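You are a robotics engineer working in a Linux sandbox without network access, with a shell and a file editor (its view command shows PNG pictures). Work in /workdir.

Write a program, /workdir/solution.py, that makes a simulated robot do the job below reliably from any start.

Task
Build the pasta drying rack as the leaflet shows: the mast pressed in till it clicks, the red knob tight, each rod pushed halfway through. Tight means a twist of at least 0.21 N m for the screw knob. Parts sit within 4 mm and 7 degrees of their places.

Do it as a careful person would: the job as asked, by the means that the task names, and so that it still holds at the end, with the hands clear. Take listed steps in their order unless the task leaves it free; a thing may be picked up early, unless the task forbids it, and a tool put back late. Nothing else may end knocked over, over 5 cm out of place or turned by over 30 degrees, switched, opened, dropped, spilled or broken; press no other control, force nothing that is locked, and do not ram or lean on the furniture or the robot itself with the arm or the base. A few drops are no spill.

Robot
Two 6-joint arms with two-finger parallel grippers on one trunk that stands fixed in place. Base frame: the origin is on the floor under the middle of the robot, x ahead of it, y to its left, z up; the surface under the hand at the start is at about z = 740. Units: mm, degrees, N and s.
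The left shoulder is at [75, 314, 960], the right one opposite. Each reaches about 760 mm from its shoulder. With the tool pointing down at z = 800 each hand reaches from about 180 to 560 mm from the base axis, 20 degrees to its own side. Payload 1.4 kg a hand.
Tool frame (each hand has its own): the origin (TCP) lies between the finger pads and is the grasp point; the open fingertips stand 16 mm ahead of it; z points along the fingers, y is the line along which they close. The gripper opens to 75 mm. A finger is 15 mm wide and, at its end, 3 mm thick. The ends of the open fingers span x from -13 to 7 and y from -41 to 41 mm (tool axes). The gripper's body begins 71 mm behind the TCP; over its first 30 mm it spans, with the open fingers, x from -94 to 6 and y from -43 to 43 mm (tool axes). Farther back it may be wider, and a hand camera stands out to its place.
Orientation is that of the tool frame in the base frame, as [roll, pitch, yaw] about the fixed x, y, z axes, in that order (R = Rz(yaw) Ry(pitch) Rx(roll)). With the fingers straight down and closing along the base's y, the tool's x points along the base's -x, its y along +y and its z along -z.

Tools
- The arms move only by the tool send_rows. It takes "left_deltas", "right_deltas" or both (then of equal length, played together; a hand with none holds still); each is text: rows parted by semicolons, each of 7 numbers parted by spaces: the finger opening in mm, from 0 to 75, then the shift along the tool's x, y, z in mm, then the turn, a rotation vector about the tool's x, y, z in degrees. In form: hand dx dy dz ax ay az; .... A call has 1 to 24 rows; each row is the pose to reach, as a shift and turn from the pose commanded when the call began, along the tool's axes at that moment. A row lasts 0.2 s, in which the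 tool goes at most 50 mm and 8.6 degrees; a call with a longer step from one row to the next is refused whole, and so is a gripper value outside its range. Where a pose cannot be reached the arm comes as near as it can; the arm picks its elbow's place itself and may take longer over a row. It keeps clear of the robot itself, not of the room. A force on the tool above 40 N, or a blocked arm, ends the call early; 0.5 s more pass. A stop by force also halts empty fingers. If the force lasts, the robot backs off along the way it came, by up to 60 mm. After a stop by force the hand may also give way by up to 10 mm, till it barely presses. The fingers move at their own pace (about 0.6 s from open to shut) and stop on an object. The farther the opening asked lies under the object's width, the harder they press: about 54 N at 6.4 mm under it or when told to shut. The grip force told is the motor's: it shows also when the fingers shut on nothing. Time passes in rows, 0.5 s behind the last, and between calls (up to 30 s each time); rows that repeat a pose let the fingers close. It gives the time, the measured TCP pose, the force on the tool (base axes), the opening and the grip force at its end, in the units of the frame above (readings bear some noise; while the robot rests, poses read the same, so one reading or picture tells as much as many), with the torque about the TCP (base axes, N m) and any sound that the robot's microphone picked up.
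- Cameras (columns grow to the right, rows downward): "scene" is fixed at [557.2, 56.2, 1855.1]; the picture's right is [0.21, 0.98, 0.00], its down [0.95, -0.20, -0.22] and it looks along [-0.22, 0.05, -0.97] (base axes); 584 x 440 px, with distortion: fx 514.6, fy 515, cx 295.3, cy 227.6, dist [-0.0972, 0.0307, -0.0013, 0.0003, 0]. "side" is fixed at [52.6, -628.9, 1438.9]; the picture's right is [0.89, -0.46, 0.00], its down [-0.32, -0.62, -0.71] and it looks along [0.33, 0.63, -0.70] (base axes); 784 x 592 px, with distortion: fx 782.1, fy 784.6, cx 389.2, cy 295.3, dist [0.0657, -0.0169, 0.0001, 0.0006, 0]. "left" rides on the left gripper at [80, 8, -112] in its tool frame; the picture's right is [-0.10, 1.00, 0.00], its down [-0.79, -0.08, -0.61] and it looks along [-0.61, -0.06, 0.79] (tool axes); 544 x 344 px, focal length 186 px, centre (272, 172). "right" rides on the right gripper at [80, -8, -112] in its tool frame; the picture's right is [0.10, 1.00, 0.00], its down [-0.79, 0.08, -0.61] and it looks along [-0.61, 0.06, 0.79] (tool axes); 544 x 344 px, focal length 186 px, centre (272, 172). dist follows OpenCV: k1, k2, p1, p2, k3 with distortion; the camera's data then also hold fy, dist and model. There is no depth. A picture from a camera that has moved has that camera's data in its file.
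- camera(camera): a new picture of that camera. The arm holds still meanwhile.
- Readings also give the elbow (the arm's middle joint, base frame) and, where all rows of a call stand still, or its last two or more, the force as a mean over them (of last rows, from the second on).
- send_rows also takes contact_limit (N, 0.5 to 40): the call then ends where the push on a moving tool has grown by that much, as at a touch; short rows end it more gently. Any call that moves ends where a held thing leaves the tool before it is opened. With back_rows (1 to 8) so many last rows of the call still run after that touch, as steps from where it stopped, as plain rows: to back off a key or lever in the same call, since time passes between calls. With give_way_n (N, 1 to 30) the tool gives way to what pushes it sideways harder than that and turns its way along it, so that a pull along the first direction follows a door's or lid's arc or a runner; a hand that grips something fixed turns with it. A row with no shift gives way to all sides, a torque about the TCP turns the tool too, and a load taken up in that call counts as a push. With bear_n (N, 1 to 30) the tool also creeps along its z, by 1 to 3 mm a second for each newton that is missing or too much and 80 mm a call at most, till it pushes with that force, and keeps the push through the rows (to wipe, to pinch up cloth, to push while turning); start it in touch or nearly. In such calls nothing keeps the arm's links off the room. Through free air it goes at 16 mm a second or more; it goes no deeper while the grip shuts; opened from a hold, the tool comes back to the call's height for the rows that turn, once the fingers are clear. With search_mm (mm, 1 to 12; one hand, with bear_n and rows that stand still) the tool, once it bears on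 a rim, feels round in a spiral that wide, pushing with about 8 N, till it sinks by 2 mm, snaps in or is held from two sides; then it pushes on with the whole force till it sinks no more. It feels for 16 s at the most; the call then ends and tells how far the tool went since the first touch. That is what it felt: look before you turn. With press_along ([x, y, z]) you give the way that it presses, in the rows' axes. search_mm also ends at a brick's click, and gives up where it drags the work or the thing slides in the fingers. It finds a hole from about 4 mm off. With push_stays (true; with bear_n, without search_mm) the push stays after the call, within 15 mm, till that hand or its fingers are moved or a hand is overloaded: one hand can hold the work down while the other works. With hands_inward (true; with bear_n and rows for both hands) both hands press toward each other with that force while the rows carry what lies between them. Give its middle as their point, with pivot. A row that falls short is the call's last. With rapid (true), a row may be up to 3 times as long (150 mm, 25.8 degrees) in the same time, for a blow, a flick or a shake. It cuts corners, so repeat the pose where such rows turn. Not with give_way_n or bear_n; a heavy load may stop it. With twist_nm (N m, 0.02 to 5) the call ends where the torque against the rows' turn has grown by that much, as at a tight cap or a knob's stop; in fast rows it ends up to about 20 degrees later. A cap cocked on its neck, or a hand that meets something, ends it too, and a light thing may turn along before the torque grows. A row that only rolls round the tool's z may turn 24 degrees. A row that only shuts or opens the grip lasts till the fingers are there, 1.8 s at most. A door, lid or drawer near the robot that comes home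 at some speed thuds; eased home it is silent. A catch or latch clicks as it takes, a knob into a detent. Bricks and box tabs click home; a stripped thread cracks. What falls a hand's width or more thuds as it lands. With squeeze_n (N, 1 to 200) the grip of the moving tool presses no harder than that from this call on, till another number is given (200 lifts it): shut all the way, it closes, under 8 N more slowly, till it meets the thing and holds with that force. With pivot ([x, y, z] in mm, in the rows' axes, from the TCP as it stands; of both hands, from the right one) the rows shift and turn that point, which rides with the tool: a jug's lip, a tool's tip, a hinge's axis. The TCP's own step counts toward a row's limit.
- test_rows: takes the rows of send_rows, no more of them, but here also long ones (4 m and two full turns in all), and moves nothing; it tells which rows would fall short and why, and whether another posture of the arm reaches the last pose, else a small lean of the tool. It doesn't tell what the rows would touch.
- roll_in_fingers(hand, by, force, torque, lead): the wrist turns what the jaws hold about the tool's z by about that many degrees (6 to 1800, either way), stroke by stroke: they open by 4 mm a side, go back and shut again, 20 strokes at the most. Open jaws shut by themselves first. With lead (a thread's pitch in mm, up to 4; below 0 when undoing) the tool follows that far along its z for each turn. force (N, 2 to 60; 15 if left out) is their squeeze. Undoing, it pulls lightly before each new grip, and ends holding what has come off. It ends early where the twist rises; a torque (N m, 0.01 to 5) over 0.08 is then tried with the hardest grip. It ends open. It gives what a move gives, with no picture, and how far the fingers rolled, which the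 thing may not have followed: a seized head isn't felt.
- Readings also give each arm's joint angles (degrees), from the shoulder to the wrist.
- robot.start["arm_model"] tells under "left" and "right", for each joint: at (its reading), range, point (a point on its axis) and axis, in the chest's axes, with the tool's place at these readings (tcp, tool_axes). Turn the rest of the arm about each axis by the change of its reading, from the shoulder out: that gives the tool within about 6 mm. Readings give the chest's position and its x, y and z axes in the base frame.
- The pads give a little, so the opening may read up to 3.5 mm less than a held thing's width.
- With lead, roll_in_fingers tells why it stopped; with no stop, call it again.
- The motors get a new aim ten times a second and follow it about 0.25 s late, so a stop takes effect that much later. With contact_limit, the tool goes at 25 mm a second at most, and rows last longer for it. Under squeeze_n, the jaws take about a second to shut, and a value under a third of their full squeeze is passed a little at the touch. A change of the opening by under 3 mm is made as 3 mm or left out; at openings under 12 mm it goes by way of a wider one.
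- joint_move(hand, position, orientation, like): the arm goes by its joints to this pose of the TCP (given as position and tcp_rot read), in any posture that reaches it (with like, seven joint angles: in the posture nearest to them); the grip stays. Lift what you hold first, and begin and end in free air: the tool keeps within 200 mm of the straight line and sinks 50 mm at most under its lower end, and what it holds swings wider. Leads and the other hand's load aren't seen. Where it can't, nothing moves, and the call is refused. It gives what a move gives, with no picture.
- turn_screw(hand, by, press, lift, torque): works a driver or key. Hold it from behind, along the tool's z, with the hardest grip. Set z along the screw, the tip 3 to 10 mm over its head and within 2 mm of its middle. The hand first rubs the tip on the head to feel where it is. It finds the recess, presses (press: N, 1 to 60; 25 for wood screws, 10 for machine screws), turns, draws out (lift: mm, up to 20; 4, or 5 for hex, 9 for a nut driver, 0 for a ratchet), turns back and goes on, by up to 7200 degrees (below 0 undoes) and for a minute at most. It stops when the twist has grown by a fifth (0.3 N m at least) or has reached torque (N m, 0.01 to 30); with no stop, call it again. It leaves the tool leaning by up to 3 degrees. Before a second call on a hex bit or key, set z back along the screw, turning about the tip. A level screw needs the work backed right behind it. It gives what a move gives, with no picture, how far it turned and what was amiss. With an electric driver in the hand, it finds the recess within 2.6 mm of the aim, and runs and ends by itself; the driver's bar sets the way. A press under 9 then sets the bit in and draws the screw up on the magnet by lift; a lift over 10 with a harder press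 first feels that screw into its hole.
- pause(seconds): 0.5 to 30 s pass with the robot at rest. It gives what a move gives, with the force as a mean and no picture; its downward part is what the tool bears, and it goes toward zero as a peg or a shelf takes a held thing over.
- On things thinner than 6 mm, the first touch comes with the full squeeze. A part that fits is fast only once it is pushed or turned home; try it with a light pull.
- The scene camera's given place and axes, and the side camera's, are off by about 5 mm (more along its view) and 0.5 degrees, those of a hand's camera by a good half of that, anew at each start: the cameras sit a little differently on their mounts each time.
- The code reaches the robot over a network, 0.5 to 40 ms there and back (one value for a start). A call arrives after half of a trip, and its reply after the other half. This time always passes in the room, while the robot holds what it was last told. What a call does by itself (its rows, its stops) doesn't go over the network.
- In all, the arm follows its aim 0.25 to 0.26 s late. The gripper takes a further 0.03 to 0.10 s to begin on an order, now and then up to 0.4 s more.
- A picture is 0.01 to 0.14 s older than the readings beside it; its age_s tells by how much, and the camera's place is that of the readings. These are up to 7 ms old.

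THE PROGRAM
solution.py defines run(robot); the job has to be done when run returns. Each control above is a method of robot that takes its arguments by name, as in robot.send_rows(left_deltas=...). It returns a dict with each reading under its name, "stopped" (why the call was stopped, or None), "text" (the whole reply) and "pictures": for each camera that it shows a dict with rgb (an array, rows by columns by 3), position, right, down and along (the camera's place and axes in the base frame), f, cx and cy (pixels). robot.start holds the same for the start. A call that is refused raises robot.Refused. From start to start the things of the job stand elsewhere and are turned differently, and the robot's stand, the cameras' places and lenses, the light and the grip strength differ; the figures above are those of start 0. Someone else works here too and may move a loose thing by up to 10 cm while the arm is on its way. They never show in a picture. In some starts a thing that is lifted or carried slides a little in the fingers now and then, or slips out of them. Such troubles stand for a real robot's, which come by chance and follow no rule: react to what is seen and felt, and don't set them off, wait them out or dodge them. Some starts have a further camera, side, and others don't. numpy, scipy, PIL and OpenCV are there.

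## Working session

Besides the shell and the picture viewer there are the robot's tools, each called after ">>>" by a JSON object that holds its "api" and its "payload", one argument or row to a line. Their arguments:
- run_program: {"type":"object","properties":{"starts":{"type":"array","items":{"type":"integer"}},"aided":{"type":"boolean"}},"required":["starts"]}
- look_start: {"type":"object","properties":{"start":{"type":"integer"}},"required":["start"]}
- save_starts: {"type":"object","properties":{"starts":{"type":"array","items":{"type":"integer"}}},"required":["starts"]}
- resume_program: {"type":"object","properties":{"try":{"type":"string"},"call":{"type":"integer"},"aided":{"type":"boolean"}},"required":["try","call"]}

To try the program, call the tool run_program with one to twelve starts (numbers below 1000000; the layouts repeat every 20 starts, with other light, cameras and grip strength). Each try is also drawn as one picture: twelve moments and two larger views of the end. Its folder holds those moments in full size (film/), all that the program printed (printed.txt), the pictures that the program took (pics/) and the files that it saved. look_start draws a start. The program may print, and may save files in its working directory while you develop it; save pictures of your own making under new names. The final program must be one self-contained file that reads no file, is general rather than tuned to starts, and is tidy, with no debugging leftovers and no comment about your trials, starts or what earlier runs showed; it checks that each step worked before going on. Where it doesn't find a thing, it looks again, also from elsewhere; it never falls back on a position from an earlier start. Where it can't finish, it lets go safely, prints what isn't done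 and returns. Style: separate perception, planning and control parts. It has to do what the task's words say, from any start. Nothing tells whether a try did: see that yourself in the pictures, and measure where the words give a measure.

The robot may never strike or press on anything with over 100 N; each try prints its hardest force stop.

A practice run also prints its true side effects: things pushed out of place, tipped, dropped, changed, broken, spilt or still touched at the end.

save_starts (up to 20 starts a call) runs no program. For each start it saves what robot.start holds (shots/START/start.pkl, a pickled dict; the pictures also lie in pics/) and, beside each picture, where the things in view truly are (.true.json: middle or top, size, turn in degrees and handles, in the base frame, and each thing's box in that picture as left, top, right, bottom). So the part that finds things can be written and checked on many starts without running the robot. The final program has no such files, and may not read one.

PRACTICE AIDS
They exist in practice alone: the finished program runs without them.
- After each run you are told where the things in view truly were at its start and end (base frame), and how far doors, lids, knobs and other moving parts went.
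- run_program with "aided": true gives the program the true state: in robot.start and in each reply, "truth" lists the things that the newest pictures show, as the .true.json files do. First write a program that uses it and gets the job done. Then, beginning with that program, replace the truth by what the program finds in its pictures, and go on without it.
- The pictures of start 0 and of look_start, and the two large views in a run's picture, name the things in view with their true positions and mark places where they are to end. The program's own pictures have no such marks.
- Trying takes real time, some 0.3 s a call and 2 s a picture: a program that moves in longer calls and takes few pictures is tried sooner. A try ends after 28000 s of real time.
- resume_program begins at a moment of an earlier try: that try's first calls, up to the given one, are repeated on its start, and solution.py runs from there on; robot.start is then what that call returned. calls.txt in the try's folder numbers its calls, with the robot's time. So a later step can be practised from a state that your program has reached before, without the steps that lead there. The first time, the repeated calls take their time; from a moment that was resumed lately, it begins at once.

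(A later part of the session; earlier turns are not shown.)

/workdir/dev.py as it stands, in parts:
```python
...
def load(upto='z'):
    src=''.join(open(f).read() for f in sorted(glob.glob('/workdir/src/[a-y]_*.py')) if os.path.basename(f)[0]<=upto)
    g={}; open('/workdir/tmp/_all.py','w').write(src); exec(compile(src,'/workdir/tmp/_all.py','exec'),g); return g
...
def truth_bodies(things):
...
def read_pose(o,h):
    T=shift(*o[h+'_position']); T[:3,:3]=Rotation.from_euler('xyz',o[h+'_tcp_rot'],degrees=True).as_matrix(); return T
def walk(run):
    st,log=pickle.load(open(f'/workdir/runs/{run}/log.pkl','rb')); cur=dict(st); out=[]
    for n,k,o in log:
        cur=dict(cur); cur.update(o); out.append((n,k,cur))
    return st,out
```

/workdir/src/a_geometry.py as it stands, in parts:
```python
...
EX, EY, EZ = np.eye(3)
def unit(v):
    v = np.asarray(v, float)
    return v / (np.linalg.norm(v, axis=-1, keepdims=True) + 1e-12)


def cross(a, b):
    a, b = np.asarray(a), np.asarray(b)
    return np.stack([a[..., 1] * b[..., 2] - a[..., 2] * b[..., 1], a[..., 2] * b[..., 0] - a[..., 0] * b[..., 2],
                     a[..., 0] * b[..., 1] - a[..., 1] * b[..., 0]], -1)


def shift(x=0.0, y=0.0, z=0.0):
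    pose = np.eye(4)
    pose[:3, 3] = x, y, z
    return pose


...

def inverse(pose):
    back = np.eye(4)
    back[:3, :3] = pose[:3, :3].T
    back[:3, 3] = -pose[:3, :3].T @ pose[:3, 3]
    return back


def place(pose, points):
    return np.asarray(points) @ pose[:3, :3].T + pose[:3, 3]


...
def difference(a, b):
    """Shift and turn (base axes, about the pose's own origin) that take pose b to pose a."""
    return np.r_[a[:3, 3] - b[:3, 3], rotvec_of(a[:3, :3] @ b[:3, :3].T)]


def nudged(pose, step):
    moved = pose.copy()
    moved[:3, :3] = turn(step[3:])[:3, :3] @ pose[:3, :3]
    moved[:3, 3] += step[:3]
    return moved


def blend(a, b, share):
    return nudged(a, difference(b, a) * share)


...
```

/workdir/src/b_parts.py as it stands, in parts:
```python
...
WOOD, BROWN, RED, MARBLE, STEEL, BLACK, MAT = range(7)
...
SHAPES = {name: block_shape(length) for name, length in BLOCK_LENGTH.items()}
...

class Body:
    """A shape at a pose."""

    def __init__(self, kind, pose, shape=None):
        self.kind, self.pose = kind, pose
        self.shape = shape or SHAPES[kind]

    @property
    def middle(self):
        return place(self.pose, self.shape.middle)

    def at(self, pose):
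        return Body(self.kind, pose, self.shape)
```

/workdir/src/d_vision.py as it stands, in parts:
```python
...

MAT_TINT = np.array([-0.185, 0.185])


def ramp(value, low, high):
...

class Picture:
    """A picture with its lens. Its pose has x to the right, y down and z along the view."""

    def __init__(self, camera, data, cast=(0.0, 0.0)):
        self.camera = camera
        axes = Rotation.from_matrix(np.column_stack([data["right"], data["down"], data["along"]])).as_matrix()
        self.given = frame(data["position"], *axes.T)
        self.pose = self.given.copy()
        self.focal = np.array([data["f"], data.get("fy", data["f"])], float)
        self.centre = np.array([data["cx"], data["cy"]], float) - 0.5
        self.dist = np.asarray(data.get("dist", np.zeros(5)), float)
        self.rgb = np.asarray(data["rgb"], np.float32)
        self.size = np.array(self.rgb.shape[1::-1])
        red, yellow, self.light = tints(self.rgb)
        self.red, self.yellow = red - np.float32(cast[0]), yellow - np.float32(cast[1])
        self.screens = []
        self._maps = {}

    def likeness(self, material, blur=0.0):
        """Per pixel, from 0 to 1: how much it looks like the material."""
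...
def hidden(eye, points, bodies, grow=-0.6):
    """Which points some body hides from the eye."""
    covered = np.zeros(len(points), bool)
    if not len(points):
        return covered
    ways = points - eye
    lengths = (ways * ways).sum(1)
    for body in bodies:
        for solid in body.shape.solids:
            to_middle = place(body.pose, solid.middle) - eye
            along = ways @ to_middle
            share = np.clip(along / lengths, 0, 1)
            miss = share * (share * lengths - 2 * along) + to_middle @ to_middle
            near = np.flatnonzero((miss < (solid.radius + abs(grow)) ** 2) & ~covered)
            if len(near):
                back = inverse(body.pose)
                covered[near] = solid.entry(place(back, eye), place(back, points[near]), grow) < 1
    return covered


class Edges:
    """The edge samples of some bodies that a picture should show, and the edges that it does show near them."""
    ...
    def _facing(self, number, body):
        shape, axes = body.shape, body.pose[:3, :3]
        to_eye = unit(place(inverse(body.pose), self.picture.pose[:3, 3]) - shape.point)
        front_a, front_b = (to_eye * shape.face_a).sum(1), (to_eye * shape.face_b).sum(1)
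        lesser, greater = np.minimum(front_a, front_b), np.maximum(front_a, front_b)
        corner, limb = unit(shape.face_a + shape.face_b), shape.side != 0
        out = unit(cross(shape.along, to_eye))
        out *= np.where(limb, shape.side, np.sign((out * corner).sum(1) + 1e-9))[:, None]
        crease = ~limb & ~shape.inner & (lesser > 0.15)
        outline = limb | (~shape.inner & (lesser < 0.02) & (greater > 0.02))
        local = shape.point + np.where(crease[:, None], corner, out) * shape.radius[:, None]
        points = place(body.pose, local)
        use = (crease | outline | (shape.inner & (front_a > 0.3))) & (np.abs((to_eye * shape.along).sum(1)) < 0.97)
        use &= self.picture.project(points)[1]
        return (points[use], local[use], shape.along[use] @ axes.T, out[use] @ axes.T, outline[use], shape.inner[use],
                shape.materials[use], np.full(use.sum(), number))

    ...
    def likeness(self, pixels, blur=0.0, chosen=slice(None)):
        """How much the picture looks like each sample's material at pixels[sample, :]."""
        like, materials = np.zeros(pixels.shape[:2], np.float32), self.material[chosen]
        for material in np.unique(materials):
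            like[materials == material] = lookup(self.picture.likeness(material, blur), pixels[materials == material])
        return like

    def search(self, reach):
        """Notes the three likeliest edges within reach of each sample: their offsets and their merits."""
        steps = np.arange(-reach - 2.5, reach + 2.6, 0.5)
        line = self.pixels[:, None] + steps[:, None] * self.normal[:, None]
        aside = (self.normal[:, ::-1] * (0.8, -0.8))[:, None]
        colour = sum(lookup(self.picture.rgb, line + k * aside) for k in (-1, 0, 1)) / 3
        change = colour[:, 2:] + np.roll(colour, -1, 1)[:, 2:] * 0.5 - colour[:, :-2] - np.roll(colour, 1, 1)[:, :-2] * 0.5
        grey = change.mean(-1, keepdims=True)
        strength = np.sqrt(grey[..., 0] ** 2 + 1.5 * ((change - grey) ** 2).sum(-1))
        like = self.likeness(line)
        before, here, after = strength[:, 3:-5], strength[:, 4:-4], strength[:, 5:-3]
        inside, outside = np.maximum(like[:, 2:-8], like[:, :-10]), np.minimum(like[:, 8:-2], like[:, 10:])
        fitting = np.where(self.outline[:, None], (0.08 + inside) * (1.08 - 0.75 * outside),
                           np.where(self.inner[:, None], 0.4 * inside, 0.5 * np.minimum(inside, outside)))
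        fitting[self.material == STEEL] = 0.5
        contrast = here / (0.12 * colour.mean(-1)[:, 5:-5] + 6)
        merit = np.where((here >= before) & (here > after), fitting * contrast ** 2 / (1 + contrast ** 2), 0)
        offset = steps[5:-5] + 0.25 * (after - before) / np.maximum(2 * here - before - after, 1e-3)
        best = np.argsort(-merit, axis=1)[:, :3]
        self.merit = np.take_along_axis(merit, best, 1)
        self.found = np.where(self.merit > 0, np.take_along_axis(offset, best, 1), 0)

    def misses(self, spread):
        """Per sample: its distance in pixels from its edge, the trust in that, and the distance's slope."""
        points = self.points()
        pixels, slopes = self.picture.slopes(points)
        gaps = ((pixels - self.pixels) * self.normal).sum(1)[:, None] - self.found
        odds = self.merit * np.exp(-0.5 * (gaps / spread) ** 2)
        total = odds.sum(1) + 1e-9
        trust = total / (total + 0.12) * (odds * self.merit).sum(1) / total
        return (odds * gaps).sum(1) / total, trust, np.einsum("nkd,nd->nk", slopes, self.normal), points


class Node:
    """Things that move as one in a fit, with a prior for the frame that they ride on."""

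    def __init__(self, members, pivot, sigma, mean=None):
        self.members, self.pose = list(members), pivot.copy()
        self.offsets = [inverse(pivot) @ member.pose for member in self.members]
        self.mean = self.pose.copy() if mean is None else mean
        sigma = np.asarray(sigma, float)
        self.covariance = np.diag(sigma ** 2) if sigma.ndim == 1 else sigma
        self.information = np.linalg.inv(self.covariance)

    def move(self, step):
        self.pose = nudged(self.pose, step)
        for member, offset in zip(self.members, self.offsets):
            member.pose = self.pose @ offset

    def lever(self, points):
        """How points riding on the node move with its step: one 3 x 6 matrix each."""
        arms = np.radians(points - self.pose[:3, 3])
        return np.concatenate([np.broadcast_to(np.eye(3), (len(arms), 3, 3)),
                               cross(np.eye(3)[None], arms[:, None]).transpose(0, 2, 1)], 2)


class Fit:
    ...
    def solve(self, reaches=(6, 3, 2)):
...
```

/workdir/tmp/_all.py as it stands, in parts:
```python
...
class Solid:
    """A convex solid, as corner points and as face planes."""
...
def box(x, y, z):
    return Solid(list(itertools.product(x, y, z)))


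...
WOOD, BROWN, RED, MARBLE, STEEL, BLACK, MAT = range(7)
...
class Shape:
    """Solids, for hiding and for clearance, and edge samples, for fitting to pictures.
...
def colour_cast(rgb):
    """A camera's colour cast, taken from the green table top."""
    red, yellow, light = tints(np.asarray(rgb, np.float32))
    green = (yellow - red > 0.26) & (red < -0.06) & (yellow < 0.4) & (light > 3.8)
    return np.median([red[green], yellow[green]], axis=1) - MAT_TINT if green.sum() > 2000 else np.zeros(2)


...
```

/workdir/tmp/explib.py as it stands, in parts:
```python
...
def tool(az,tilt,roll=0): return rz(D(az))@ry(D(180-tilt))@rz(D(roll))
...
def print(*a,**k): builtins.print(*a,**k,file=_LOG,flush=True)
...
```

View /workdir/tmp/a.png

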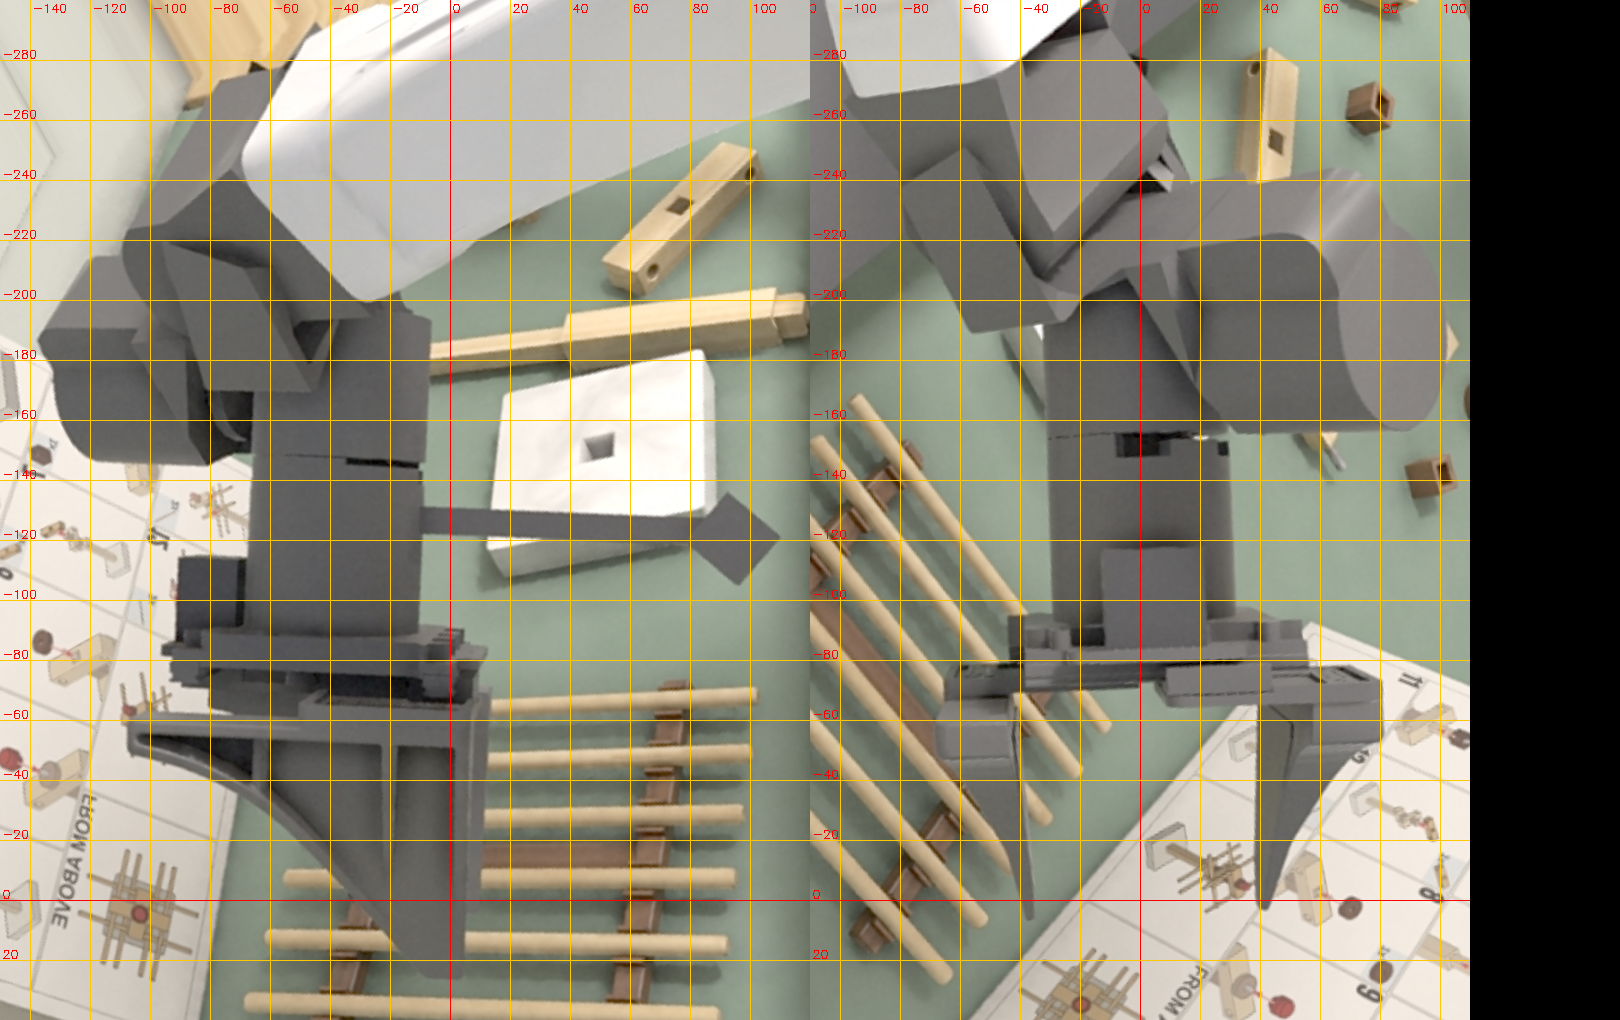

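```bash
cd /workdir
cp src/d_vision.py tmp/old_vision.py; cp src/b_parts.py tmp/old_parts.py
python3 - <<'EOF'
import re
s=open('/workdir/src/a_geometry.py').read()
s=s.replace('''def blend(a, b, share):''','''def stepped(step):
    """The pose that shifts by step[:3] and turns by step[3:]."""
    return nudged(np.eye(4), step)


def adjoint(pose):
    """Takes a step in the pose's own axes to a twist (mm, radians) about the base frame's origin."""
    matrix = np.zeros((6, 6))
    matrix[:3, :3], matrix[3:, 3:] = pose[:3, :3], np.radians(pose[:3, :3])
    matrix[:3, 3:] = cross(pose[:3, 3], matrix[3:, 3:].T).T
    return matrix


def blend(a, b, share):''')
s=s.replace('''def inverse(pose):
    back = np.eye(4)
    back[:3, :3] = pose[:3, :3].T
    back[:3, 3] = -pose[:3, :3].T @ pose[:3, 3]
    return back''','''def inverse(pose):
    return np.linalg.inv(pose)''')
s+='''

class Frame:
    """Something with a pose, which stands in the room or rides on a parent frame."""

    def __init__(self, offset, parent=None):
        self.offset, self.parent, self.slot = offset, parent, None

    @property
    def pose(self):
        return self.offset if self.parent is None else self.parent.pose @ self.offset

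    def rides_on(self, other):
        return self.parent is not None and (self.parent is other or self.parent.rides_on(other))

    def twists(self, count):
        """How the frame moves with each of the estimator's unknowns."""
        twists = np.zeros((6, count)) if self.parent is None else self.parent.twists(count)
        if self.slot is not None:
            twists[:, self.slot] += self.own_twists()
        return twists

    def own_twists(self):
        return adjoint(self.pose)

    def correct(self, step):
        self.offset = self.offset @ stepped(step)
'''
open('/workdir/src/a_geometry.py','w').write(s)
s=open('/workdir/src/b_parts.py').read()
s=s[:s.index('class Body:')]+'''class Body(Frame):
    """A shape at a pose."""

    def __init__(self, kind, offset, parent=None, shape=None):
        super().__init__(offset, parent)
        self.kind, self.shape = kind, shape or SHAPES[kind]

    @property
    def middle(self):
        return place(self.pose, self.shape.middle)

    def at(self, pose):
        return Body(self.kind, pose, shape=self.shape)
'''
open('/workdir/src/b_parts.py','w').write(s)
EOF
cat > src/c_arm.py <<'EOF'


# =====================================================================================
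# The arms: kinematics, their errors, and the room that they take up
# =====================================================================================

SHOULDERS = {"left": shift(60, 300, 960), "right": shift(60, -300, 960)}
JOINT_AXES = (2, 1, 1, 1, 0, 2)
JOINT_PLACES = np.array([(0, 0, 0), (20, 0, 0), (0, 0, 264), (-60, 0, 245), (0, 0, 74), (0, 0, 0)], float)
TOOL_PLACE = np.array([44.0, 0.0, 166.3])
JOINT_RANGES = np.array([(-148, 173), (-88, 118), (2, 175), (-88, 88), (-88, 88), (-118, 118)], float)
JOINT_STIFFNESS = np.radians([80, 80, 80, 10, 10, 10])
JOINT_FRICTION = np.array([0.45, 1.1, 0.8, 0.8, 0.65, 0.6])
MAX_OPENING = 75.0


def links(angles):
    """The poses of the six links and of the tool, from the shoulder, for any number of postures."""
    radians = np.radians(angles)
    poses = np.tile(np.eye(4), radians.shape[:-1] + (7, 1, 1))
    poses[..., :6, :3, 3], poses[..., 6, :3, 3] = JOINT_PLACES, TOOL_PLACE
    cos, sin = np.cos(radians), np.sin(radians)
    for k, axis in enumerate(JOINT_AXES):
        i, j = (axis + 1) % 3, (axis + 2) % 3
        poses[..., k, i, i] = poses[..., k, j, j] = cos[..., k]
        poses[..., k, j, i], poses[..., k, i, j] = sin[..., k], -sin[..., k]
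    for k in range(1, 7):
        poses[..., k, :, :] = poses[..., k - 1, :, :] @ poses[..., k, :, :]
    return poses


def joint_lines(poses):
    """A point on each joint's axis, and the axis, from the links' poses."""
    return poses[..., :6, :3, 3], np.stack([poses[..., k, :3, axis] for k, axis in enumerate(JOINT_AXES)], -2)


def posture(tool):
    """The joint angles for tool poses given from the shoulder; nan where they are out of reach."""
    axes = tool[..., :3, :3]
    wrist = tool[..., :3, 3] - axes @ TOOL_PLACE
    swing = np.arctan2(wrist[..., 1], wrist[..., 0])
    cos, sin = np.cos(swing)[..., None], np.sin(swing)[..., None]
    ahead, aside = cos * axes[..., 0, :] + sin * axes[..., 1, :], cos * axes[..., 1, :] - sin * axes[..., 0, :]
    pitch = (np.arctan2(ahead[..., 2], axes[..., 2, 2]) + 1) % (2 * np.pi) - 1
    out = np.hypot(wrist[..., 0], wrist[..., 1]) - JOINT_PLACES[1, 0] - JOINT_PLACES[4, 2] * np.sin(pitch)
    up = wrist[..., 2] - JOINT_PLACES[4, 2] * np.cos(pitch)
    upper, fore = np.linalg.norm(JOINT_PLACES[2:4], axis=1)
    cosine = (out ** 2 + up ** 2 - upper ** 2 - fore ** 2) / (2 * upper * fore)
    bend = np.arccos(np.where(np.abs(cosine) < 1, cosine, np.nan))
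    lean = np.arctan2(out, up) - np.arctan2(fore * np.sin(bend), upper + fore * np.cos(bend))
    elbow = bend - np.arctan2(JOINT_PLACES[3, 0], JOINT_PLACES[3, 2])
    return np.degrees(np.stack([swing, lean, elbow, pitch - lean - elbow, -np.arcsin(np.clip(aside[..., 2], -1, 1)),
                                np.arctan2(aside[..., 0], aside[..., 1])], -1))


def weight_torques(angles):
    """About what torque (N m) the arm's own weight puts on each joint."""
    poses = links(angles)
    points, axes = joint_lines(poses)
    torques = np.zeros(np.shape(angles))
    for link, middle, mass in ((1, (0, 0, 132), 1.3), (2, (-30, 0, 122), 1.0), (3, (0, 0, 74), 0.8), (5, (0, 0, 80), 0.7)):
        arms = (poses[..., link, :3, :] @ (*middle, 1))[..., None, :] - points
        torques[..., :link + 1] += (cross(arms, EZ * -9.81e-3 * mass) * axes).sum(-1)[..., :link + 1]
    return torques


class Hand(Frame):
    """The true tool frame. The joints lie off their motors by fixed offsets, by sag and by a passing rest."""

    ERROR_SIGMA = np.array([(1.5, 2, 2, 3, 3, 3), (0.01, 0.3, 0.3, 1, 1, 1), (0.08, 0.08, 0.08, 0.15, 0.15, 0.15)])

    def __init__(self, side):
        super().__init__(np.eye(4), Frame(SHOULDERS[side]))
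        self.side, self.errors, self.motors, self.opening = side, np.zeros((3, 6)), np.zeros(6), MAX_OPENING

    def error_at(self, motors):
        return self.errors[0] + self.errors[1] * weight_torques(motors) + self.errors[2]

    def set_motors(self, motors):
        self.motors = motors
        self.angles = motors + self.error_at(motors)
        self.offset = links(self.angles)[6]

    def own_twists(self):
        points, axes = joint_lines(self.parent.pose @ links(self.angles))
        twists = np.radians(np.hstack([cross(points, axes), axes]).T)
        return np.hstack([twists, twists * weight_torques(self.motors), twists])

    def correct(self, step):
        self.errors = self.errors + step.reshape(3, 6)
        self.set_motors(self.motors)
EOF
python3 - <<'EOF'
s=open('/workdir/src/d_vision.py').read()
s=s[:s.index('class Node:')]
s=s.replace('''        self.camera = camera
        axes = Rotation.from_matrix(np.column_stack([data["right"], data["down"], data["along"]])).as_matrix()
        self.given = frame(data["position"], *axes.T)
        self.pose = self.given.copy()
''','''        self.camera, self.pose = camera, camera.pose
''')
s=s.replace('''class Picture:''','''def given_pose(data):
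    axes = Rotation.from_matrix(np.column_stack([data["right"], data["down"], data["along"]])).as_matrix()
    return frame(data["position"], *axes.T)


class Picture:''')
s=s.replace('''    for body in bodies:
        for solid in body.shape.solids:
            to_middle = place(body.pose, solid.middle) - eye''','''    for body in bodies:
        pose = body.pose
        for solid in body.shape.solids:
            to_middle = place(pose, solid.middle) - eye''').replace("back = inverse(body.pose)\n","back = inverse(pose)\n")
s=s.replace('''        shape, axes = body.shape, body.pose[:3, :3]
        to_eye = unit(place(inverse(body.pose), self''','''        shape, pose = body.shape, body.pose
        to_eye = unit(place(inverse(pose), self''').replace("points = place(body.pose, local)","points = place(pose, local)").replace('''shape.along[use] @ axes.T, out[use] @ axes.T, outline[use], shape.inner[use],
                shape.materials[use]''','''shape.along[use] @ pose[:3, :3].T, out[use] @ pose[:3, :3].T, outline[use],
                shape.inner[use], shape.materials[use]''')
s=s.replace("gaps = ((pixels - self.pixels) * self.normal).sum(1)[:, None] - self.found","gaps = (((pixels - self.pixels) * self.normal).sum(1) - OUTLINE_BIAS * self.outline)[:, None] - self.found")
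s=s.replace("MAT_TINT = np.array([-0.185, 0.185])\n","MAT_TINT = np.array([-0.185, 0.185])\nOUTLINE_BIAS = 0.15\n")
s+='''
    def support(self, body=None):
        """The share of the outline samples that lie on a fitting edge, and how many such samples there are."""
        mine = self.outline & (self.material != STEEL)
        if body is not None:
            mine &= self.owner == self.bodies.index(body)
        return (self.misses(0.7)[1][mine] > 0.1).sum() / max(mine.sum(), 1), int(mine.sum())


class Estimator:
    """One joint Gaussian over the arms' errors, the cameras' places and the parts' poses."""

    EDGE_SIGMA = 0.6
    SHARED_SIGMA = np.array([0.12, 0.12, 0.2])

    def __init__(self):
        self.frames, self.covariance = [], np.zeros((0, 0))

    def add(self, frame, sigma):
        start, sigma = len(self.covariance), np.ravel(sigma)
        frame.slot = slice(start, start + len(sigma))
        self.frames.append(frame)
        self.covariance = np.pad(self.covariance, (0, len(sigma)))
        self.covariance[frame.slot, frame.slot] = np.diag(sigma ** 2)
        return frame

    def loosen(self, frame, sigma, axes=None):
        """Adds doubt: along and about the frame's own axes, or those of the pose that is given as axes."""
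        change = np.eye(6) if axes is None else np.linalg.solve(adjoint(frame.pose), adjoint(axes))
        self.covariance[frame.slot, frame.slot] += (change * np.square(sigma)) @ change.T

    def restart(self, frame, pose, sigma, parent=None, axes=None):
        """Forgets what was known of the frame and puts it at the pose."""
        if frame.slot is None:
            self.add(frame, np.zeros(6))
        frame.parent, frame.offset = parent, pose if parent is None else inverse(parent.pose) @ pose
        self.covariance[frame.slot], self.covariance[:, frame.slot] = 0, 0
        self.loosen(frame, sigma, axes)

    def fade(self, hand, travel):
        """The passing part of an arm's error is the less known, the farther its joints have gone."""
        kept, passing = np.exp(-travel / 15), slice(hand.slot.stop - 6, hand.slot.stop)
        self.covariance[passing] *= kept
        self.covariance[:, passing] *= kept
        self.covariance[passing, passing] += np.diag(hand.ERROR_SIGMA[2] ** 2 * (1 - kept ** 2))
        hand.errors = hand.errors * np.array([1, 1, kept])[:, None]

    def twists(self, frame, other=None):
        count = len(self.covariance)
        return frame.twists(count) - (0 if other is None else other.twists(count))

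    def doubt(self, frame, other=None, axes=None):
        """The covariance of the frame's pose as seen from the other."""
        rows = np.linalg.solve(adjoint(frame.pose if axes is None else axes), self.twists(frame, other))
        return rows @ self.covariance @ rows.T

    def hand_over(self, frame, parent):
        """From now on the frame rides on another parent."""
        change, pose = np.eye(len(self.covariance)), frame.pose
        change[frame.slot] = np.linalg.solve(adjoint(pose), self.twists(frame, parent))
        self.covariance = change @ self.covariance @ change.T
        frame.parent, frame.offset = parent, pose if parent is None else inverse(parent.pose) @ pose

    def assume(self, frame, pose, sigma, other=None, axes=None):
        """Takes in that the frame is at the pose, which rides on the other frame."""
        axes = pose if axes is None else axes
        rows = np.linalg.solve(adjoint(axes), self.twists(frame, other))
        miss = difference(inverse(axes) @ pose @ inverse(frame.pose) @ axes, np.eye(4))
        gain = np.linalg.solve(rows @ self.covariance @ rows.T + np.diag(np.square(sigma)), rows @ self.covariance).T
        self.correct(gain @ miss)
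        self.covariance = self.covariance - gain @ rows @ self.covariance

    def correct(self, step):
        for frame in self.frames:
            frame.correct(step[frame.slot])

    def remember(self):
        return [dict(vars(frame)) for frame in self.frames], self.covariance.copy()

    def recall(self, memory):
        for frame, state in zip(self.frames, memory[0]):
            vars(frame).update(state)
        self.covariance = memory[1].copy()

    def scatter(self, picture, bodies, others=(), blurs=(4.0, 2.5, 1.5), draws=400, caution=0.002):
        """A wide, coarse search by the colours on both sides of the outlines. Gives the step that it took."""
        rng = np.random.default_rng(0)
        gone = np.zeros(len(self.covariance))
        relative = np.vstack([self.twists(body, picture.camera) for body in bodies])
        values, vectors = np.linalg.eigh(relative @ self.covariance @ relative.T)
        modes = self.covariance @ relative.T @ vectors / np.sqrt(np.maximum(values, 1e-12))
        picture.pose = picture.camera.pose
        at = spread = None
        for blur in blurs:
            edges = Edges(picture, bodies, others)
            chosen = np.flatnonzero(edges.outline & (edges.material != STEEL))
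            if len(chosen) < 6:
                break
            chosen = chosen[np.linspace(0, len(chosen) - 1, min(len(chosen), 160)).astype(int)]
            points = edges.points()[chosen]
            twists = (relative @ modes).reshape(len(bodies), 6, -1)[edges.owner[chosen]].transpose(0, 2, 1)
            ways = (twists[..., :3] + cross(twists[..., 3:], points[:, None])) @ picture.pose[:3, :3]
            local = (points - picture.pose[:3, 3]) @ picture.pose[:3, :3]
            if at is None:
                seen = (ways[..., :2] - ways[..., 2:] * (local[:, :2] / local[:, 2:])[:, None]) / local[:, 2:, None]
                strongest = np.linalg.eigh(np.einsum("nid,njd->ij", seen, seen))[1][:, -6:]
                modes, ways = modes @ strongest, np.einsum("nid,ij->njd", ways, strongest)
                at, spread = np.zeros(6), np.eye(6) * 1.5
            across, best = edges.normal[chosen, None] * (blur + 0.5), np.zeros(6)
            for count in (draws, draws // 3):
                steps = best + rng.standard_normal((count, 6)) @ np.linalg.cholesky(spread).T
                steps[0] = best
                pixels = picture.pixels(local[:, None] + steps @ ways)
                scores = (edges.likeness(pixels - across, blur, chosen) - edges.likeness(pixels + across, blur, chosen)).mean(0)
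                order = np.argsort(caution * ((at + steps) ** 2).sum(1) - scores)
                best = steps[order[0]]
                offsets = steps[order[:count // 16]] - best
                spread = 0.75 * offsets.T @ offsets / len(offsets) + 0.12 * spread
            at, gone = at + best, gone + modes @ best
            self.correct(modes @ best)
            picture.pose = picture.camera.pose
        return gone

    def fit(self, pictures, bodies, others=(), reaches=(5, 3, 2), gone=0.0):
        """Moves cameras and bodies till the bodies' edges lie on those in the pictures. Gives each picture's edges."""
        prior = np.linalg.inv(self.covariance + 1e-8 * np.eye(len(self.covariance)))
        gone = gone + np.zeros(len(prior))
        for reach in reaches:
            self._follow(pictures)
            found = [Edges(picture, bodies, others) for picture in pictures]
            for edges in found:
                edges.search(reach)
            for spread in np.geomspace(0.5 * reach, max(0.2 * reach, 0.6), 3):
                matrix, pull = prior.copy(), -prior @ gone
                for edges in found:
                    self._weigh(edges, spread, matrix, pull)
                step = np.linalg.solve(matrix, pull)
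                self.correct(step)
                self._follow(pictures)
                gone += step
        covariance = np.linalg.inv(matrix)
        self.covariance = (covariance + covariance.T) / 2
        return found

    @staticmethod
    def _follow(pictures):
        for picture in pictures:
            picture.pose = picture.camera.pose

    def _weigh(self, edges, spread, matrix, pull):
        """Adds what the edges tell. Those of one body may share a small shift and swelling in the picture."""
        if not len(edges):
            return
        gaps, trust, slopes, points = edges.misses(spread)
        rows = np.column_stack([slopes, cross(points, slopes), edges.normal, edges.outline, gaps])
        weights, camera = trust / max(self.EDGE_SIGMA, spread) ** 2, self.twists(edges.picture.camera)
        for number in np.unique(edges.owner):
            mine = edges.owner == number
            sums = (rows[mine].T * weights[mine]) @ rows[mine]
            sums -= sums[:, 6:9] @ np.linalg.solve(sums[6:9, 6:9] + np.diag(self.SHARED_SIGMA ** -2), sums[6:9])
            twists = self.twists(edges.bodies[number]) - camera
            matrix += twists.T @ sums[:6, :6] @ twists
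            pull -= twists.T @ sums[:6, 9]
'''
s=s.replace('''        steps = np.arange(-reach - 2.5, reach + 2.6, 0.5)
''','''        if not len(self):
            self.merit = self.found = np.zeros((0, 3))
            return
        steps = np.arange(-reach - 2.5, reach + 2.6, 0.5)
''')
open('/workdir/src/d_vision.py','w').write(s)
EOF
cat > tmp/k1.py <<'EOF'
from dev import *
for s in range(20):
    st=pickle.load(open(f'shots/{s}/start.pkl','rb')); out=[]
    for h in ('left','right'):
        q=posture(inverse(SHOULDERS[h])@read_pose(st,h)); r=np.array(st[h+'_joint angles'])
        out.append(np.abs(np.abs(q[[0,1,2,3]])-np.abs(r[[0,1,3,4]])).max())
        c=inverse(read_pose(st,h))@given_pose(st['pictures'][h])
    T=json.load(open(f'shots/{s}/pics/000_scene.true.json'))
    print(s,np.array(out),c[:3,3],st['pictures']['left']['f'],st['pictures']['scene']['position'],sorted(set(round(t['centre'][2]) for t in T['things'])), 'side' in st['pictures'])
print(T.keys(), set(t['name'] for t in T['things'])); print(st['arm_model']['left'])
EOF
./py tmp/k1.py
```

```text
0 [0.04 0.03] [  80.24   -7.42 -110.91] 185.5 [ 557.2   56.2 1855.1] [744, 749, 752, 753, 754, 755, 757] True
1 [0.07 0.06] [  80.4    -8.22 -110.84] 185.5 [ 128.5   64.  1854.6] [744, 749, 752, 753, 754, 755, 757] True
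2 [0.09 0.07] [  80.16   -7.57 -111.13] 185.5 [  31.   298.4 2161. ] [744, 749, 752, 753, 754, 755, 757] True
3 [0.07 0.08] [  80.05   -7.44 -111.17] 185.5 [ 648.6  -69.5 1811.6] [744, 749, 752, 753, 754, 755, 757] True
4 [0.06 0.11] [  79.89   -8.03 -111.02] 185.5 [ 142.2 -192.6 1837.7] [744, 749, 752, 753, 754, 755, 757] True
5 [0.07 0.07] [  79.8    -8.02 -111.04] 185.5 [ 187.2  -49.7 2215.5] [744, 749, 752, 753, 754, 755, 757] True
6 [0.05 0.05] [  80.1    -7.62 -111.15] 185.5 [ 141.6   52.3 2205. ] [744, 749, 752, 753, 754, 755, 757] True
7 [0.02 0.02] [  80.21   -7.92 -110.85] 185.5 [  58.5  138.4 1800.9] [744, 749, 752, 753, 754, 755, 757] True
8 [0.07 0.06] [  79.49   -7.96 -111.11] 185.5 [ 459.7  389.1 1814.1] [744, 749, 752, 753, 754, 755, 757] True
9 [0.06 0.08] [  79.75   -7.87 -111.19] 185.5 [ 250.9  -97.6 1882.2] [744, 749, 752, 753, 754, 755, 757] True
10 [0.08 0.12] [  80.24   -7.84 -111.35] 185.5 [ 640.7  294.9 1827. ] [744, 749, 752, 753, 754, 755, 757] True
11 [0.1  0.08] [  79.83   -8.26 -111.34] 185.5 [ 221.8   99.8 1864.4] [744, 749, 752, 753, 754, 755, 757] True
12 [0.04 0.06] [  80.45   -7.65 -110.63] 185.5 [ 565.7  -41.5 1906.5] [744, 749, 752, 753, 754, 755, 757] True
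13 [0.04 0.09] [  79.83   -7.24 -110.58] 185.5 [  47.5  243.1 1844.1] [744, 749, 752, 753, 754, 755, 757] True
14 [0.06 0.06] [  80.01   -7.38 -110.8 ] 185.5 [ 548.1  240.3 2238.6] [744, 749, 752, 753, 754, 755, 757] True
15 [0.03 0.04] [  79.43   -8.18 -110.83] 185.5 [ 216.3   28.9 1861.8] [744, 749, 752, 753, 754, 755, 757] True
16 [0.08 0.1 ] [  79.99   -7.8  -111.13] 185.5 [ 309.2    2.9 1897.7] [744, 749, 752, 753, 754, 755, 757] True
17 [0.04 0.1 ] [  79.5    -8.23 -111.03] 185.5 [ 597.3  183.9 1815. ] [744, 749, 752, 753, 754, 755, 757] True
18 [0.08 0.06] [  80.42   -8.01 -111.35] 185.5 [ 205.4  -90.8 1920.1] [744, 749, 752, 753, 754, 755, 757] True
19 [0.04 0.08] [  80.34   -7.64 -111.24] 185.5 [ 617.3   43.3 2201.3] [744, 749, 752, 753, 754, 755, 757] True
dict_keys(['time_s', 'things']) {'screw knob', 'drying rod', 'medium cross block', 'round collar', 'long cross block', 'rack mast', 'rod rest', 'square spacer', 'marble foot', 'short cross block'}
{'at': [27.66, 9.45, 0.0, 97.4, 73.03, 89.55, 27.13], 'range': [[-148.0, 173.0], [-88.0, 118.0], [0.0, 0.0], [2.0, 175.0], [-88.0, 88.0], [2.0, 178.0], [-118.0, 118.0]], 'point': [[60.0, 300.0, -40.9], [77.7, 290.7, 0.0], [77.7, 290.7, 0.0], [116.1, 270.6, 260.4], [339.2, 153.7, 246.8], [374.3, 135.3, 172.9], [339.3, 153.3, 137.5]], 'axis': [[0.0, 0.0, -1.0], [0.4642, 0.8857, 0.0], [0.0, 0.0, 0.0], [0.4642, 0.8857, 0.0], [0.4642, 0.8857, 0.0], [0.8857, -0.4642, 0.0022], [0.0017, 0.008, 1.0]], 'slides': [False, False, False, False, False, False, False], 'tcp': [295.1, 152.7, 6.6], 'tool_axes': [[-1.0, 0.0092, 0.0016], [0.0092, 0.9999, -0.008], [-0.0017, -0.008, -1.0]]}
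```

```bash
cd /workdir; cat > tmp/k2.py <<'EOF'
from dev import *
import time
run=sys.argv[1]; s=int(run.split('start')[1])%20
st,log=walk(run); E=Estimator()
B=truth_bodies(json.load(open(f'shots/{s}/pics/000_scene.true.json'))['things'])
for b in B: E.restart(b,b.pose,[1,1,.1,.1,.1,.5],axes=shift(*b.middle))
H={h:Hand(h) for h in ('left','right')}; C={}
cast={c:colour_cast(p['rgb']) for c,p in st['pictures'].items()}
def mot(o,h): return posture(inverse(SHOULDERS[h])@read_pose(o,h))
g=Shape(BLACK); g.solids=[box((-94,6),(-75,75),(-140,-60))]+[Solid([(7,s*37,16),(-8,s*37,16),(7,s*41,16),(-8,s*41,16),(6,s*37,-71),(-75,s*37,-71),(6,s*70,-71),(-75,s*70,-71)]) for s in(1,-1)]
for h,hd in H.items():
    E.add(hd.parent,[4,4,4,.5,.5,.3]); E.add(hd,Hand.ERROR_SIGMA); hd.set_motors(mot(st,h))
    C[h]=E.add(Frame(inverse(read_pose(st,h))@given_pose(st['pictures'][h]),hd),[2,2,2,.3,.3,.3])
last=None
for n,k,o in [('camera',{'camera':c},st) for c in ('left',)]+log:
    for h,hd in H.items():
        q=mot(o,h); d=np.abs(q-hd.motors).max()
        if d>0.05: E.fade(hd,d if len(sys.argv)<3 else 1000)
        if h=='left' and d>0.5: last=np.sign(q-hd.motors)
        hd.set_motors(q)
    if n!='camera' or k['camera'] not in('left','right'): continue
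    h=k['camera']; p=Picture(C[h],o['pictures'][h],cast[h]); p.screens=[Body('hand',np.eye(4),H[h],g)]
    t=time.time(); before=H[h].pose; sd=np.sqrt(np.diag(E.doubt(H[h],axes=shift(*before[:3,3]))))
    gone=E.scatter(p,B,B,blurs=(7,4,2.5,1.5),caution=0.001) if sd[3:].max()>0.7 else 0
    t1=time.time(); e=E.fit([p],B,B,gone=gone)[0]
    print('%.2f %.2f'%(t1-t,time.time()-t1),'sup %.2f %4d'%e.support(),'innov',difference(H[h].pose,before),'sd',sd[[0,3]],'pass',H[h].errors[2],last)
hd=H['left']; print(hd.errors, difference(hd.parent.pose,SHOULDERS['left']), C['left'].offset[:3,3]); print(np.sqrt(np.diag(E.covariance))[hd.parent.slot.start:C['left'].slot.stop])
EOF
./py tmp/k2.py 006_start0
```

```text
0.21 0.14 sup 0.99  891 innov [  5.08 -11.35   2.96  -4.16  -1.14   1.54] sd [15.16  3.93] pass [ 0.    0.   -0.    0.01  0.01 -0.  ] None
0.15 0.08 sup 0.96  318 innov [ 0.99  8.85  1.7  -0.27  0.62  0.25] sd [2.83 0.46] pass [ 0.    0.   -0.02  0.05 -0.02 -0.  ] [-1.  1. -1. -1. -1. -1.]
0.00 0.11 sup 1.00  777 innov [-1.51  1.8  -2.36  0.69  0.55  0.06] sd [4.24 0.51] pass [ 0.    0.01  0.01  0.03 -0.05  0.  ] [-1.  1. -1.  1.  1.  1.]
0.00 0.13 sup 0.98  813 innov [-0.23 -0.92 -2.28 -0.1   0.06 -0.51] sd [1.55 0.28] pass [-0.13  0.03  0.05 -0.14 -0.01  0.25] [ 1. -1.  1.  1. -1. -1.]
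0.00 0.14 sup 0.97  844 innov [-0.14 -0.39  0.3  -0.1  -0.16 -0.14] sd [1.12 0.2 ] pass [-0.14 -0.03  0.01 -0.1   0.07  0.21] [ 1.  1. -1.  1. -1. -1.]
0.00 0.11 sup 0.97  738 innov [-0.06  2.5   0.5   0.44  0.07  0.54] sd [1.14 0.2 ] pass [ 0.11  0.03  0.04 -0.07 -0.27 -0.14] [-1. -1.  1. -1.  1.  1.]
0.00 0.11 sup 0.99  695 innov [-1.16  0.54 -5.15  0.12  0.11  0.01] sd [1.49 0.28] pass [ 0.05  0.02  0.07  0.02 -0.11 -0.01] [-1. -1. -1. -1.  1. -1.]
0.00 0.13 sup 0.99  700 innov [ 0.41 -1.09 -0.15 -0.02  0.45 -0.11] sd [1.19 0.25] pass [-0.07  0.05  0.07 -0.02 -0.01 -0.  ] [ 1. -1.  1.  1.  1.  1.]
0.00 0.13 sup 1.00  860 innov [-0.86 -0.63  1.46 -0.37 -0.35 -0.07] sd [1.25 0.36] pass [-0.05 -0.04 -0.04 -0.1   0.02  0.02] [-1.  1. -1. -1. -1. -1.]
0.00 0.12 sup 0.99  825 innov [-0.4  -0.78 -0.63  0.02 -0.13 -0.16] sd [0.88 0.24] pass [-0.11 -0.   -0.02 -0.15  0.03  0.11] [ 1. -1. -1.  1.  1. -1.]
0.00 0.13 sup 1.00  798 innov [ 0.61  0.38  1.48 -0.38 -0.23  0.43] sd [0.87 0.24] pass [ 0.02 -0.08 -0.07 -0.14 -0.06 -0.23] [-1.  1.  1. -1. -1.  1.]
0.00 0.08 sup 0.99  186 innov [ 0.03 -0.3   1.42 -0.14 -0.12  0.04] sd [1.12 0.25] pass [ 0.05 -0.05 -0.04  0.02  0.13 -0.08] [ 1.  1.  1. -1.  1.  1.]
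0.00 0.10 sup 0.98  529 innov [ 1.11 -0.49  0.35 -0.14 -0.2   0.09] sd [1.08 0.22] pass [ 0.04 -0.01 -0.03 -0.13 -0.03 -0.07] [-1.  1. -1.  1.  1.  1.]
0.00 0.14 sup 0.99  797 innov [-0.66 -0.64 -1.57 -0.03  0.16 -0.37] sd [0.93 0.23] pass [-0.11  0.03  0.07 -0.03  0.16  0.2 ] [ 1. -1.  1. -1. -1. -1.]
0.00 0.14 sup 0.99  790 innov [-1.01  0.65 -0.68 -0.13  0.1   0.47] sd [0.77 0.19] pass [ 0.08  0.01  0.13  0.13  0.15 -0.2 ] [-1.  1. -1. -1. -1.  1.]
0.00 0.13 sup 0.99  721 innov [ 0.67 -0.13  0.01  0.19 -0.13 -0.37] sd [0.74 0.19] pass [-0.05  0.03  0.07 -0.05  0.01  0.16] [ 1. -1.  1.  1.  1. -1.]
0.00 0.11 sup 1.00  745 innov [0.1  1.54 0.89 0.08 0.01 0.41] sd [0.95 0.21] pass [ 0.11 -0.09 -0.01  0.16 -0.14 -0.21] [-1.  1. -1. -1.  1.  1.]
0.00 0.11 sup 1.00  554 innov [ 1.07 -1.02 -0.39 -0.15 -0.07 -0.2 ] sd [1.01 0.2 ] pass [-0.08  0.04 -0.01 -0.11  0.15  0.04] [ 1. -1. -1.  1. -1.  1.]
0.00 0.11 sup 1.00  672 innov [-0.18  1.    0.62  0.25 -0.1   0.22] sd [0.93 0.21] pass [ 0.01 -0.04 -0.01  0.12 -0.17 -0.17] [-1.  1.  1. -1.  1.  1.]
0.00 0.11 sup 1.00  669 innov [ 0.63  0.36  0.71  0.08 -0.23  0.23] sd [0.74 0.16] pass [ 0.05 -0.09 -0.05  0.08 -0.3  -0.28] [-1.  1. -1.  1.  1.  1.]
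0.00 0.11 sup 1.00  630 innov [-2.28 -1.66 -0.47 -0.19  0.32 -0.66] sd [0.75 0.16] pass [-0.27  0.04  0.01  0.08  0.14  0.14] [ 1. -1.  1. -1. -1. -1.]
0.00 0.11 sup 1.00  414 innov [ 0.72 -1.07  0.39 -0.2  -0.11 -0.25] sd [0.88 0.19] pass [-0.09 -0.04 -0.07 -0.12  0.11  0.19] [ 1.  1. -1.  1. -1. -1.]
0.00 0.09 sup 1.00  324 innov [-0.06 -0.1  -0.36 -0.08  0.15 -0.2 ] sd [0.94 0.2 ] pass [-0.03  0.05 -0.   -0.04  0.07  0.21] [ 1. -1.  1.  1. -1. -1.]
0.00 0.14 sup 1.00  997 innov [-0.93  0.57 -1.43  0.08  0.35  0.27] sd [0.94 0.2 ] pass [ 0.09  0.04  0.1   0.06 -0.02 -0.17] [-1. -1.  1. -1.  1.  1.]
0.00 0.13 sup 1.00 1024 innov [-0.19 -1.59  0.3  -0.25 -0.18 -0.49] sd [0.7  0.14] pass [-0.14  0.09  0.09 -0.11  0.2   0.11] [ 1. -1.  1.  1. -1. -1.]
0.00 0.13 sup 1.00  995 innov [-0.91  1.53 -0.52  0.29  0.48  0.59] sd [0.7  0.14] pass [ 0.09 -0.01  0.11  0.22 -0.1  -0.3 ] [-1.  1. -1. -1.  1.  1.]
0.00 0.10 sup 1.00  441 innov [ 1.45 -1.19  0.19 -0.31 -0.3  -0.14] sd [0.94 0.21] pass [-0.07  0.01  0.   -0.15  0.32 -0.13] [ 1. -1. -1.  1. -1.  1.]
0.00 0.12 sup 0.98  722 innov [-0.19  1.09 -0.65  0.03  0.14  0.07] sd [0.92 0.27] pass [ 0.16  0.02  0.09 -0.02  0.06  0.04] [-1.  1.  1. -1. -1. -1.]
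0.00 0.07 sup 1.00   86 innov [ 0.61 -0.31  0.92 -0.14 -0.21  0.07] sd [0.91 0.22] pass [ 0.   -0.04 -0.04 -0.14  0.01 -0.08] [ 1.  1. -1.  1.  1.  1.]
0.00 0.07 sup 1.00  143 innov [-1.77 -2.01 -0.16 -0.21  0.28 -0.36] sd [0.77 0.18] pass [-0.16 -0.02 -0.    0.07  0.35 -0.04] [ 1. -1.  1. -1. -1.  1.]
0.00 0.06 sup 0.71  111 innov [-0.14  1.93 -2.02  0.54  0.25  0.05] sd [0.78 0.2 ] pass [-0.04  0.08  0.09  0.26 -0.12  0.21] [-1.  1. -1.  1.  1. -1.]
0.00 0.11 sup 1.00  788 innov [ 0.37  0.39 -0.09  0.04  0.    0.23] sd [0.87 0.19] pass [ 0.05 -0.01  0.01 -0.02 -0.1  -0.13] [-1. -1.  1. -1.  1.  1.]
0.00 0.10 sup 1.00  324 innov [-0.08 -0.87  0.2  -0.12 -0.01 -0.24] sd [0.86 0.23] pass [-0.04 -0.03  0.    0.    0.18  0.07] [ 1.  1. -1. -1. -1.  1.]
0.00 0.09 sup 0.98  363 innov [-0.26  0.26 -0.52  0.09  0.18 -0.18] sd [0.88 0.21] pass [-0.03  0.06  0.03  0.   -0.08  0.19] [ 1. -1.  1.  1.  1. -1.]
[[ 1.16  0.6  -0.42  2.87  3.58 -0.26]
 [ 0.    0.04  0.03  0.43  1.45  0.  ]
 [-0.03  0.06  0.03  0.   -0.08  0.19]] [10.09  2.86 -2.2   0.25 -0.98  0.04] [  79.03    5.94 -113.92]
[0.47 0.5  0.69 0.06 0.08 0.29 0.3  0.12 0.47 0.14 0.09 0.29 0.01 0.01 0.09 0.11 0.24 1.   0.07 0.07 0.06 0.07 0.07 0.08 0.65 0.34 0.33 0.07 0.19 0.23]
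```

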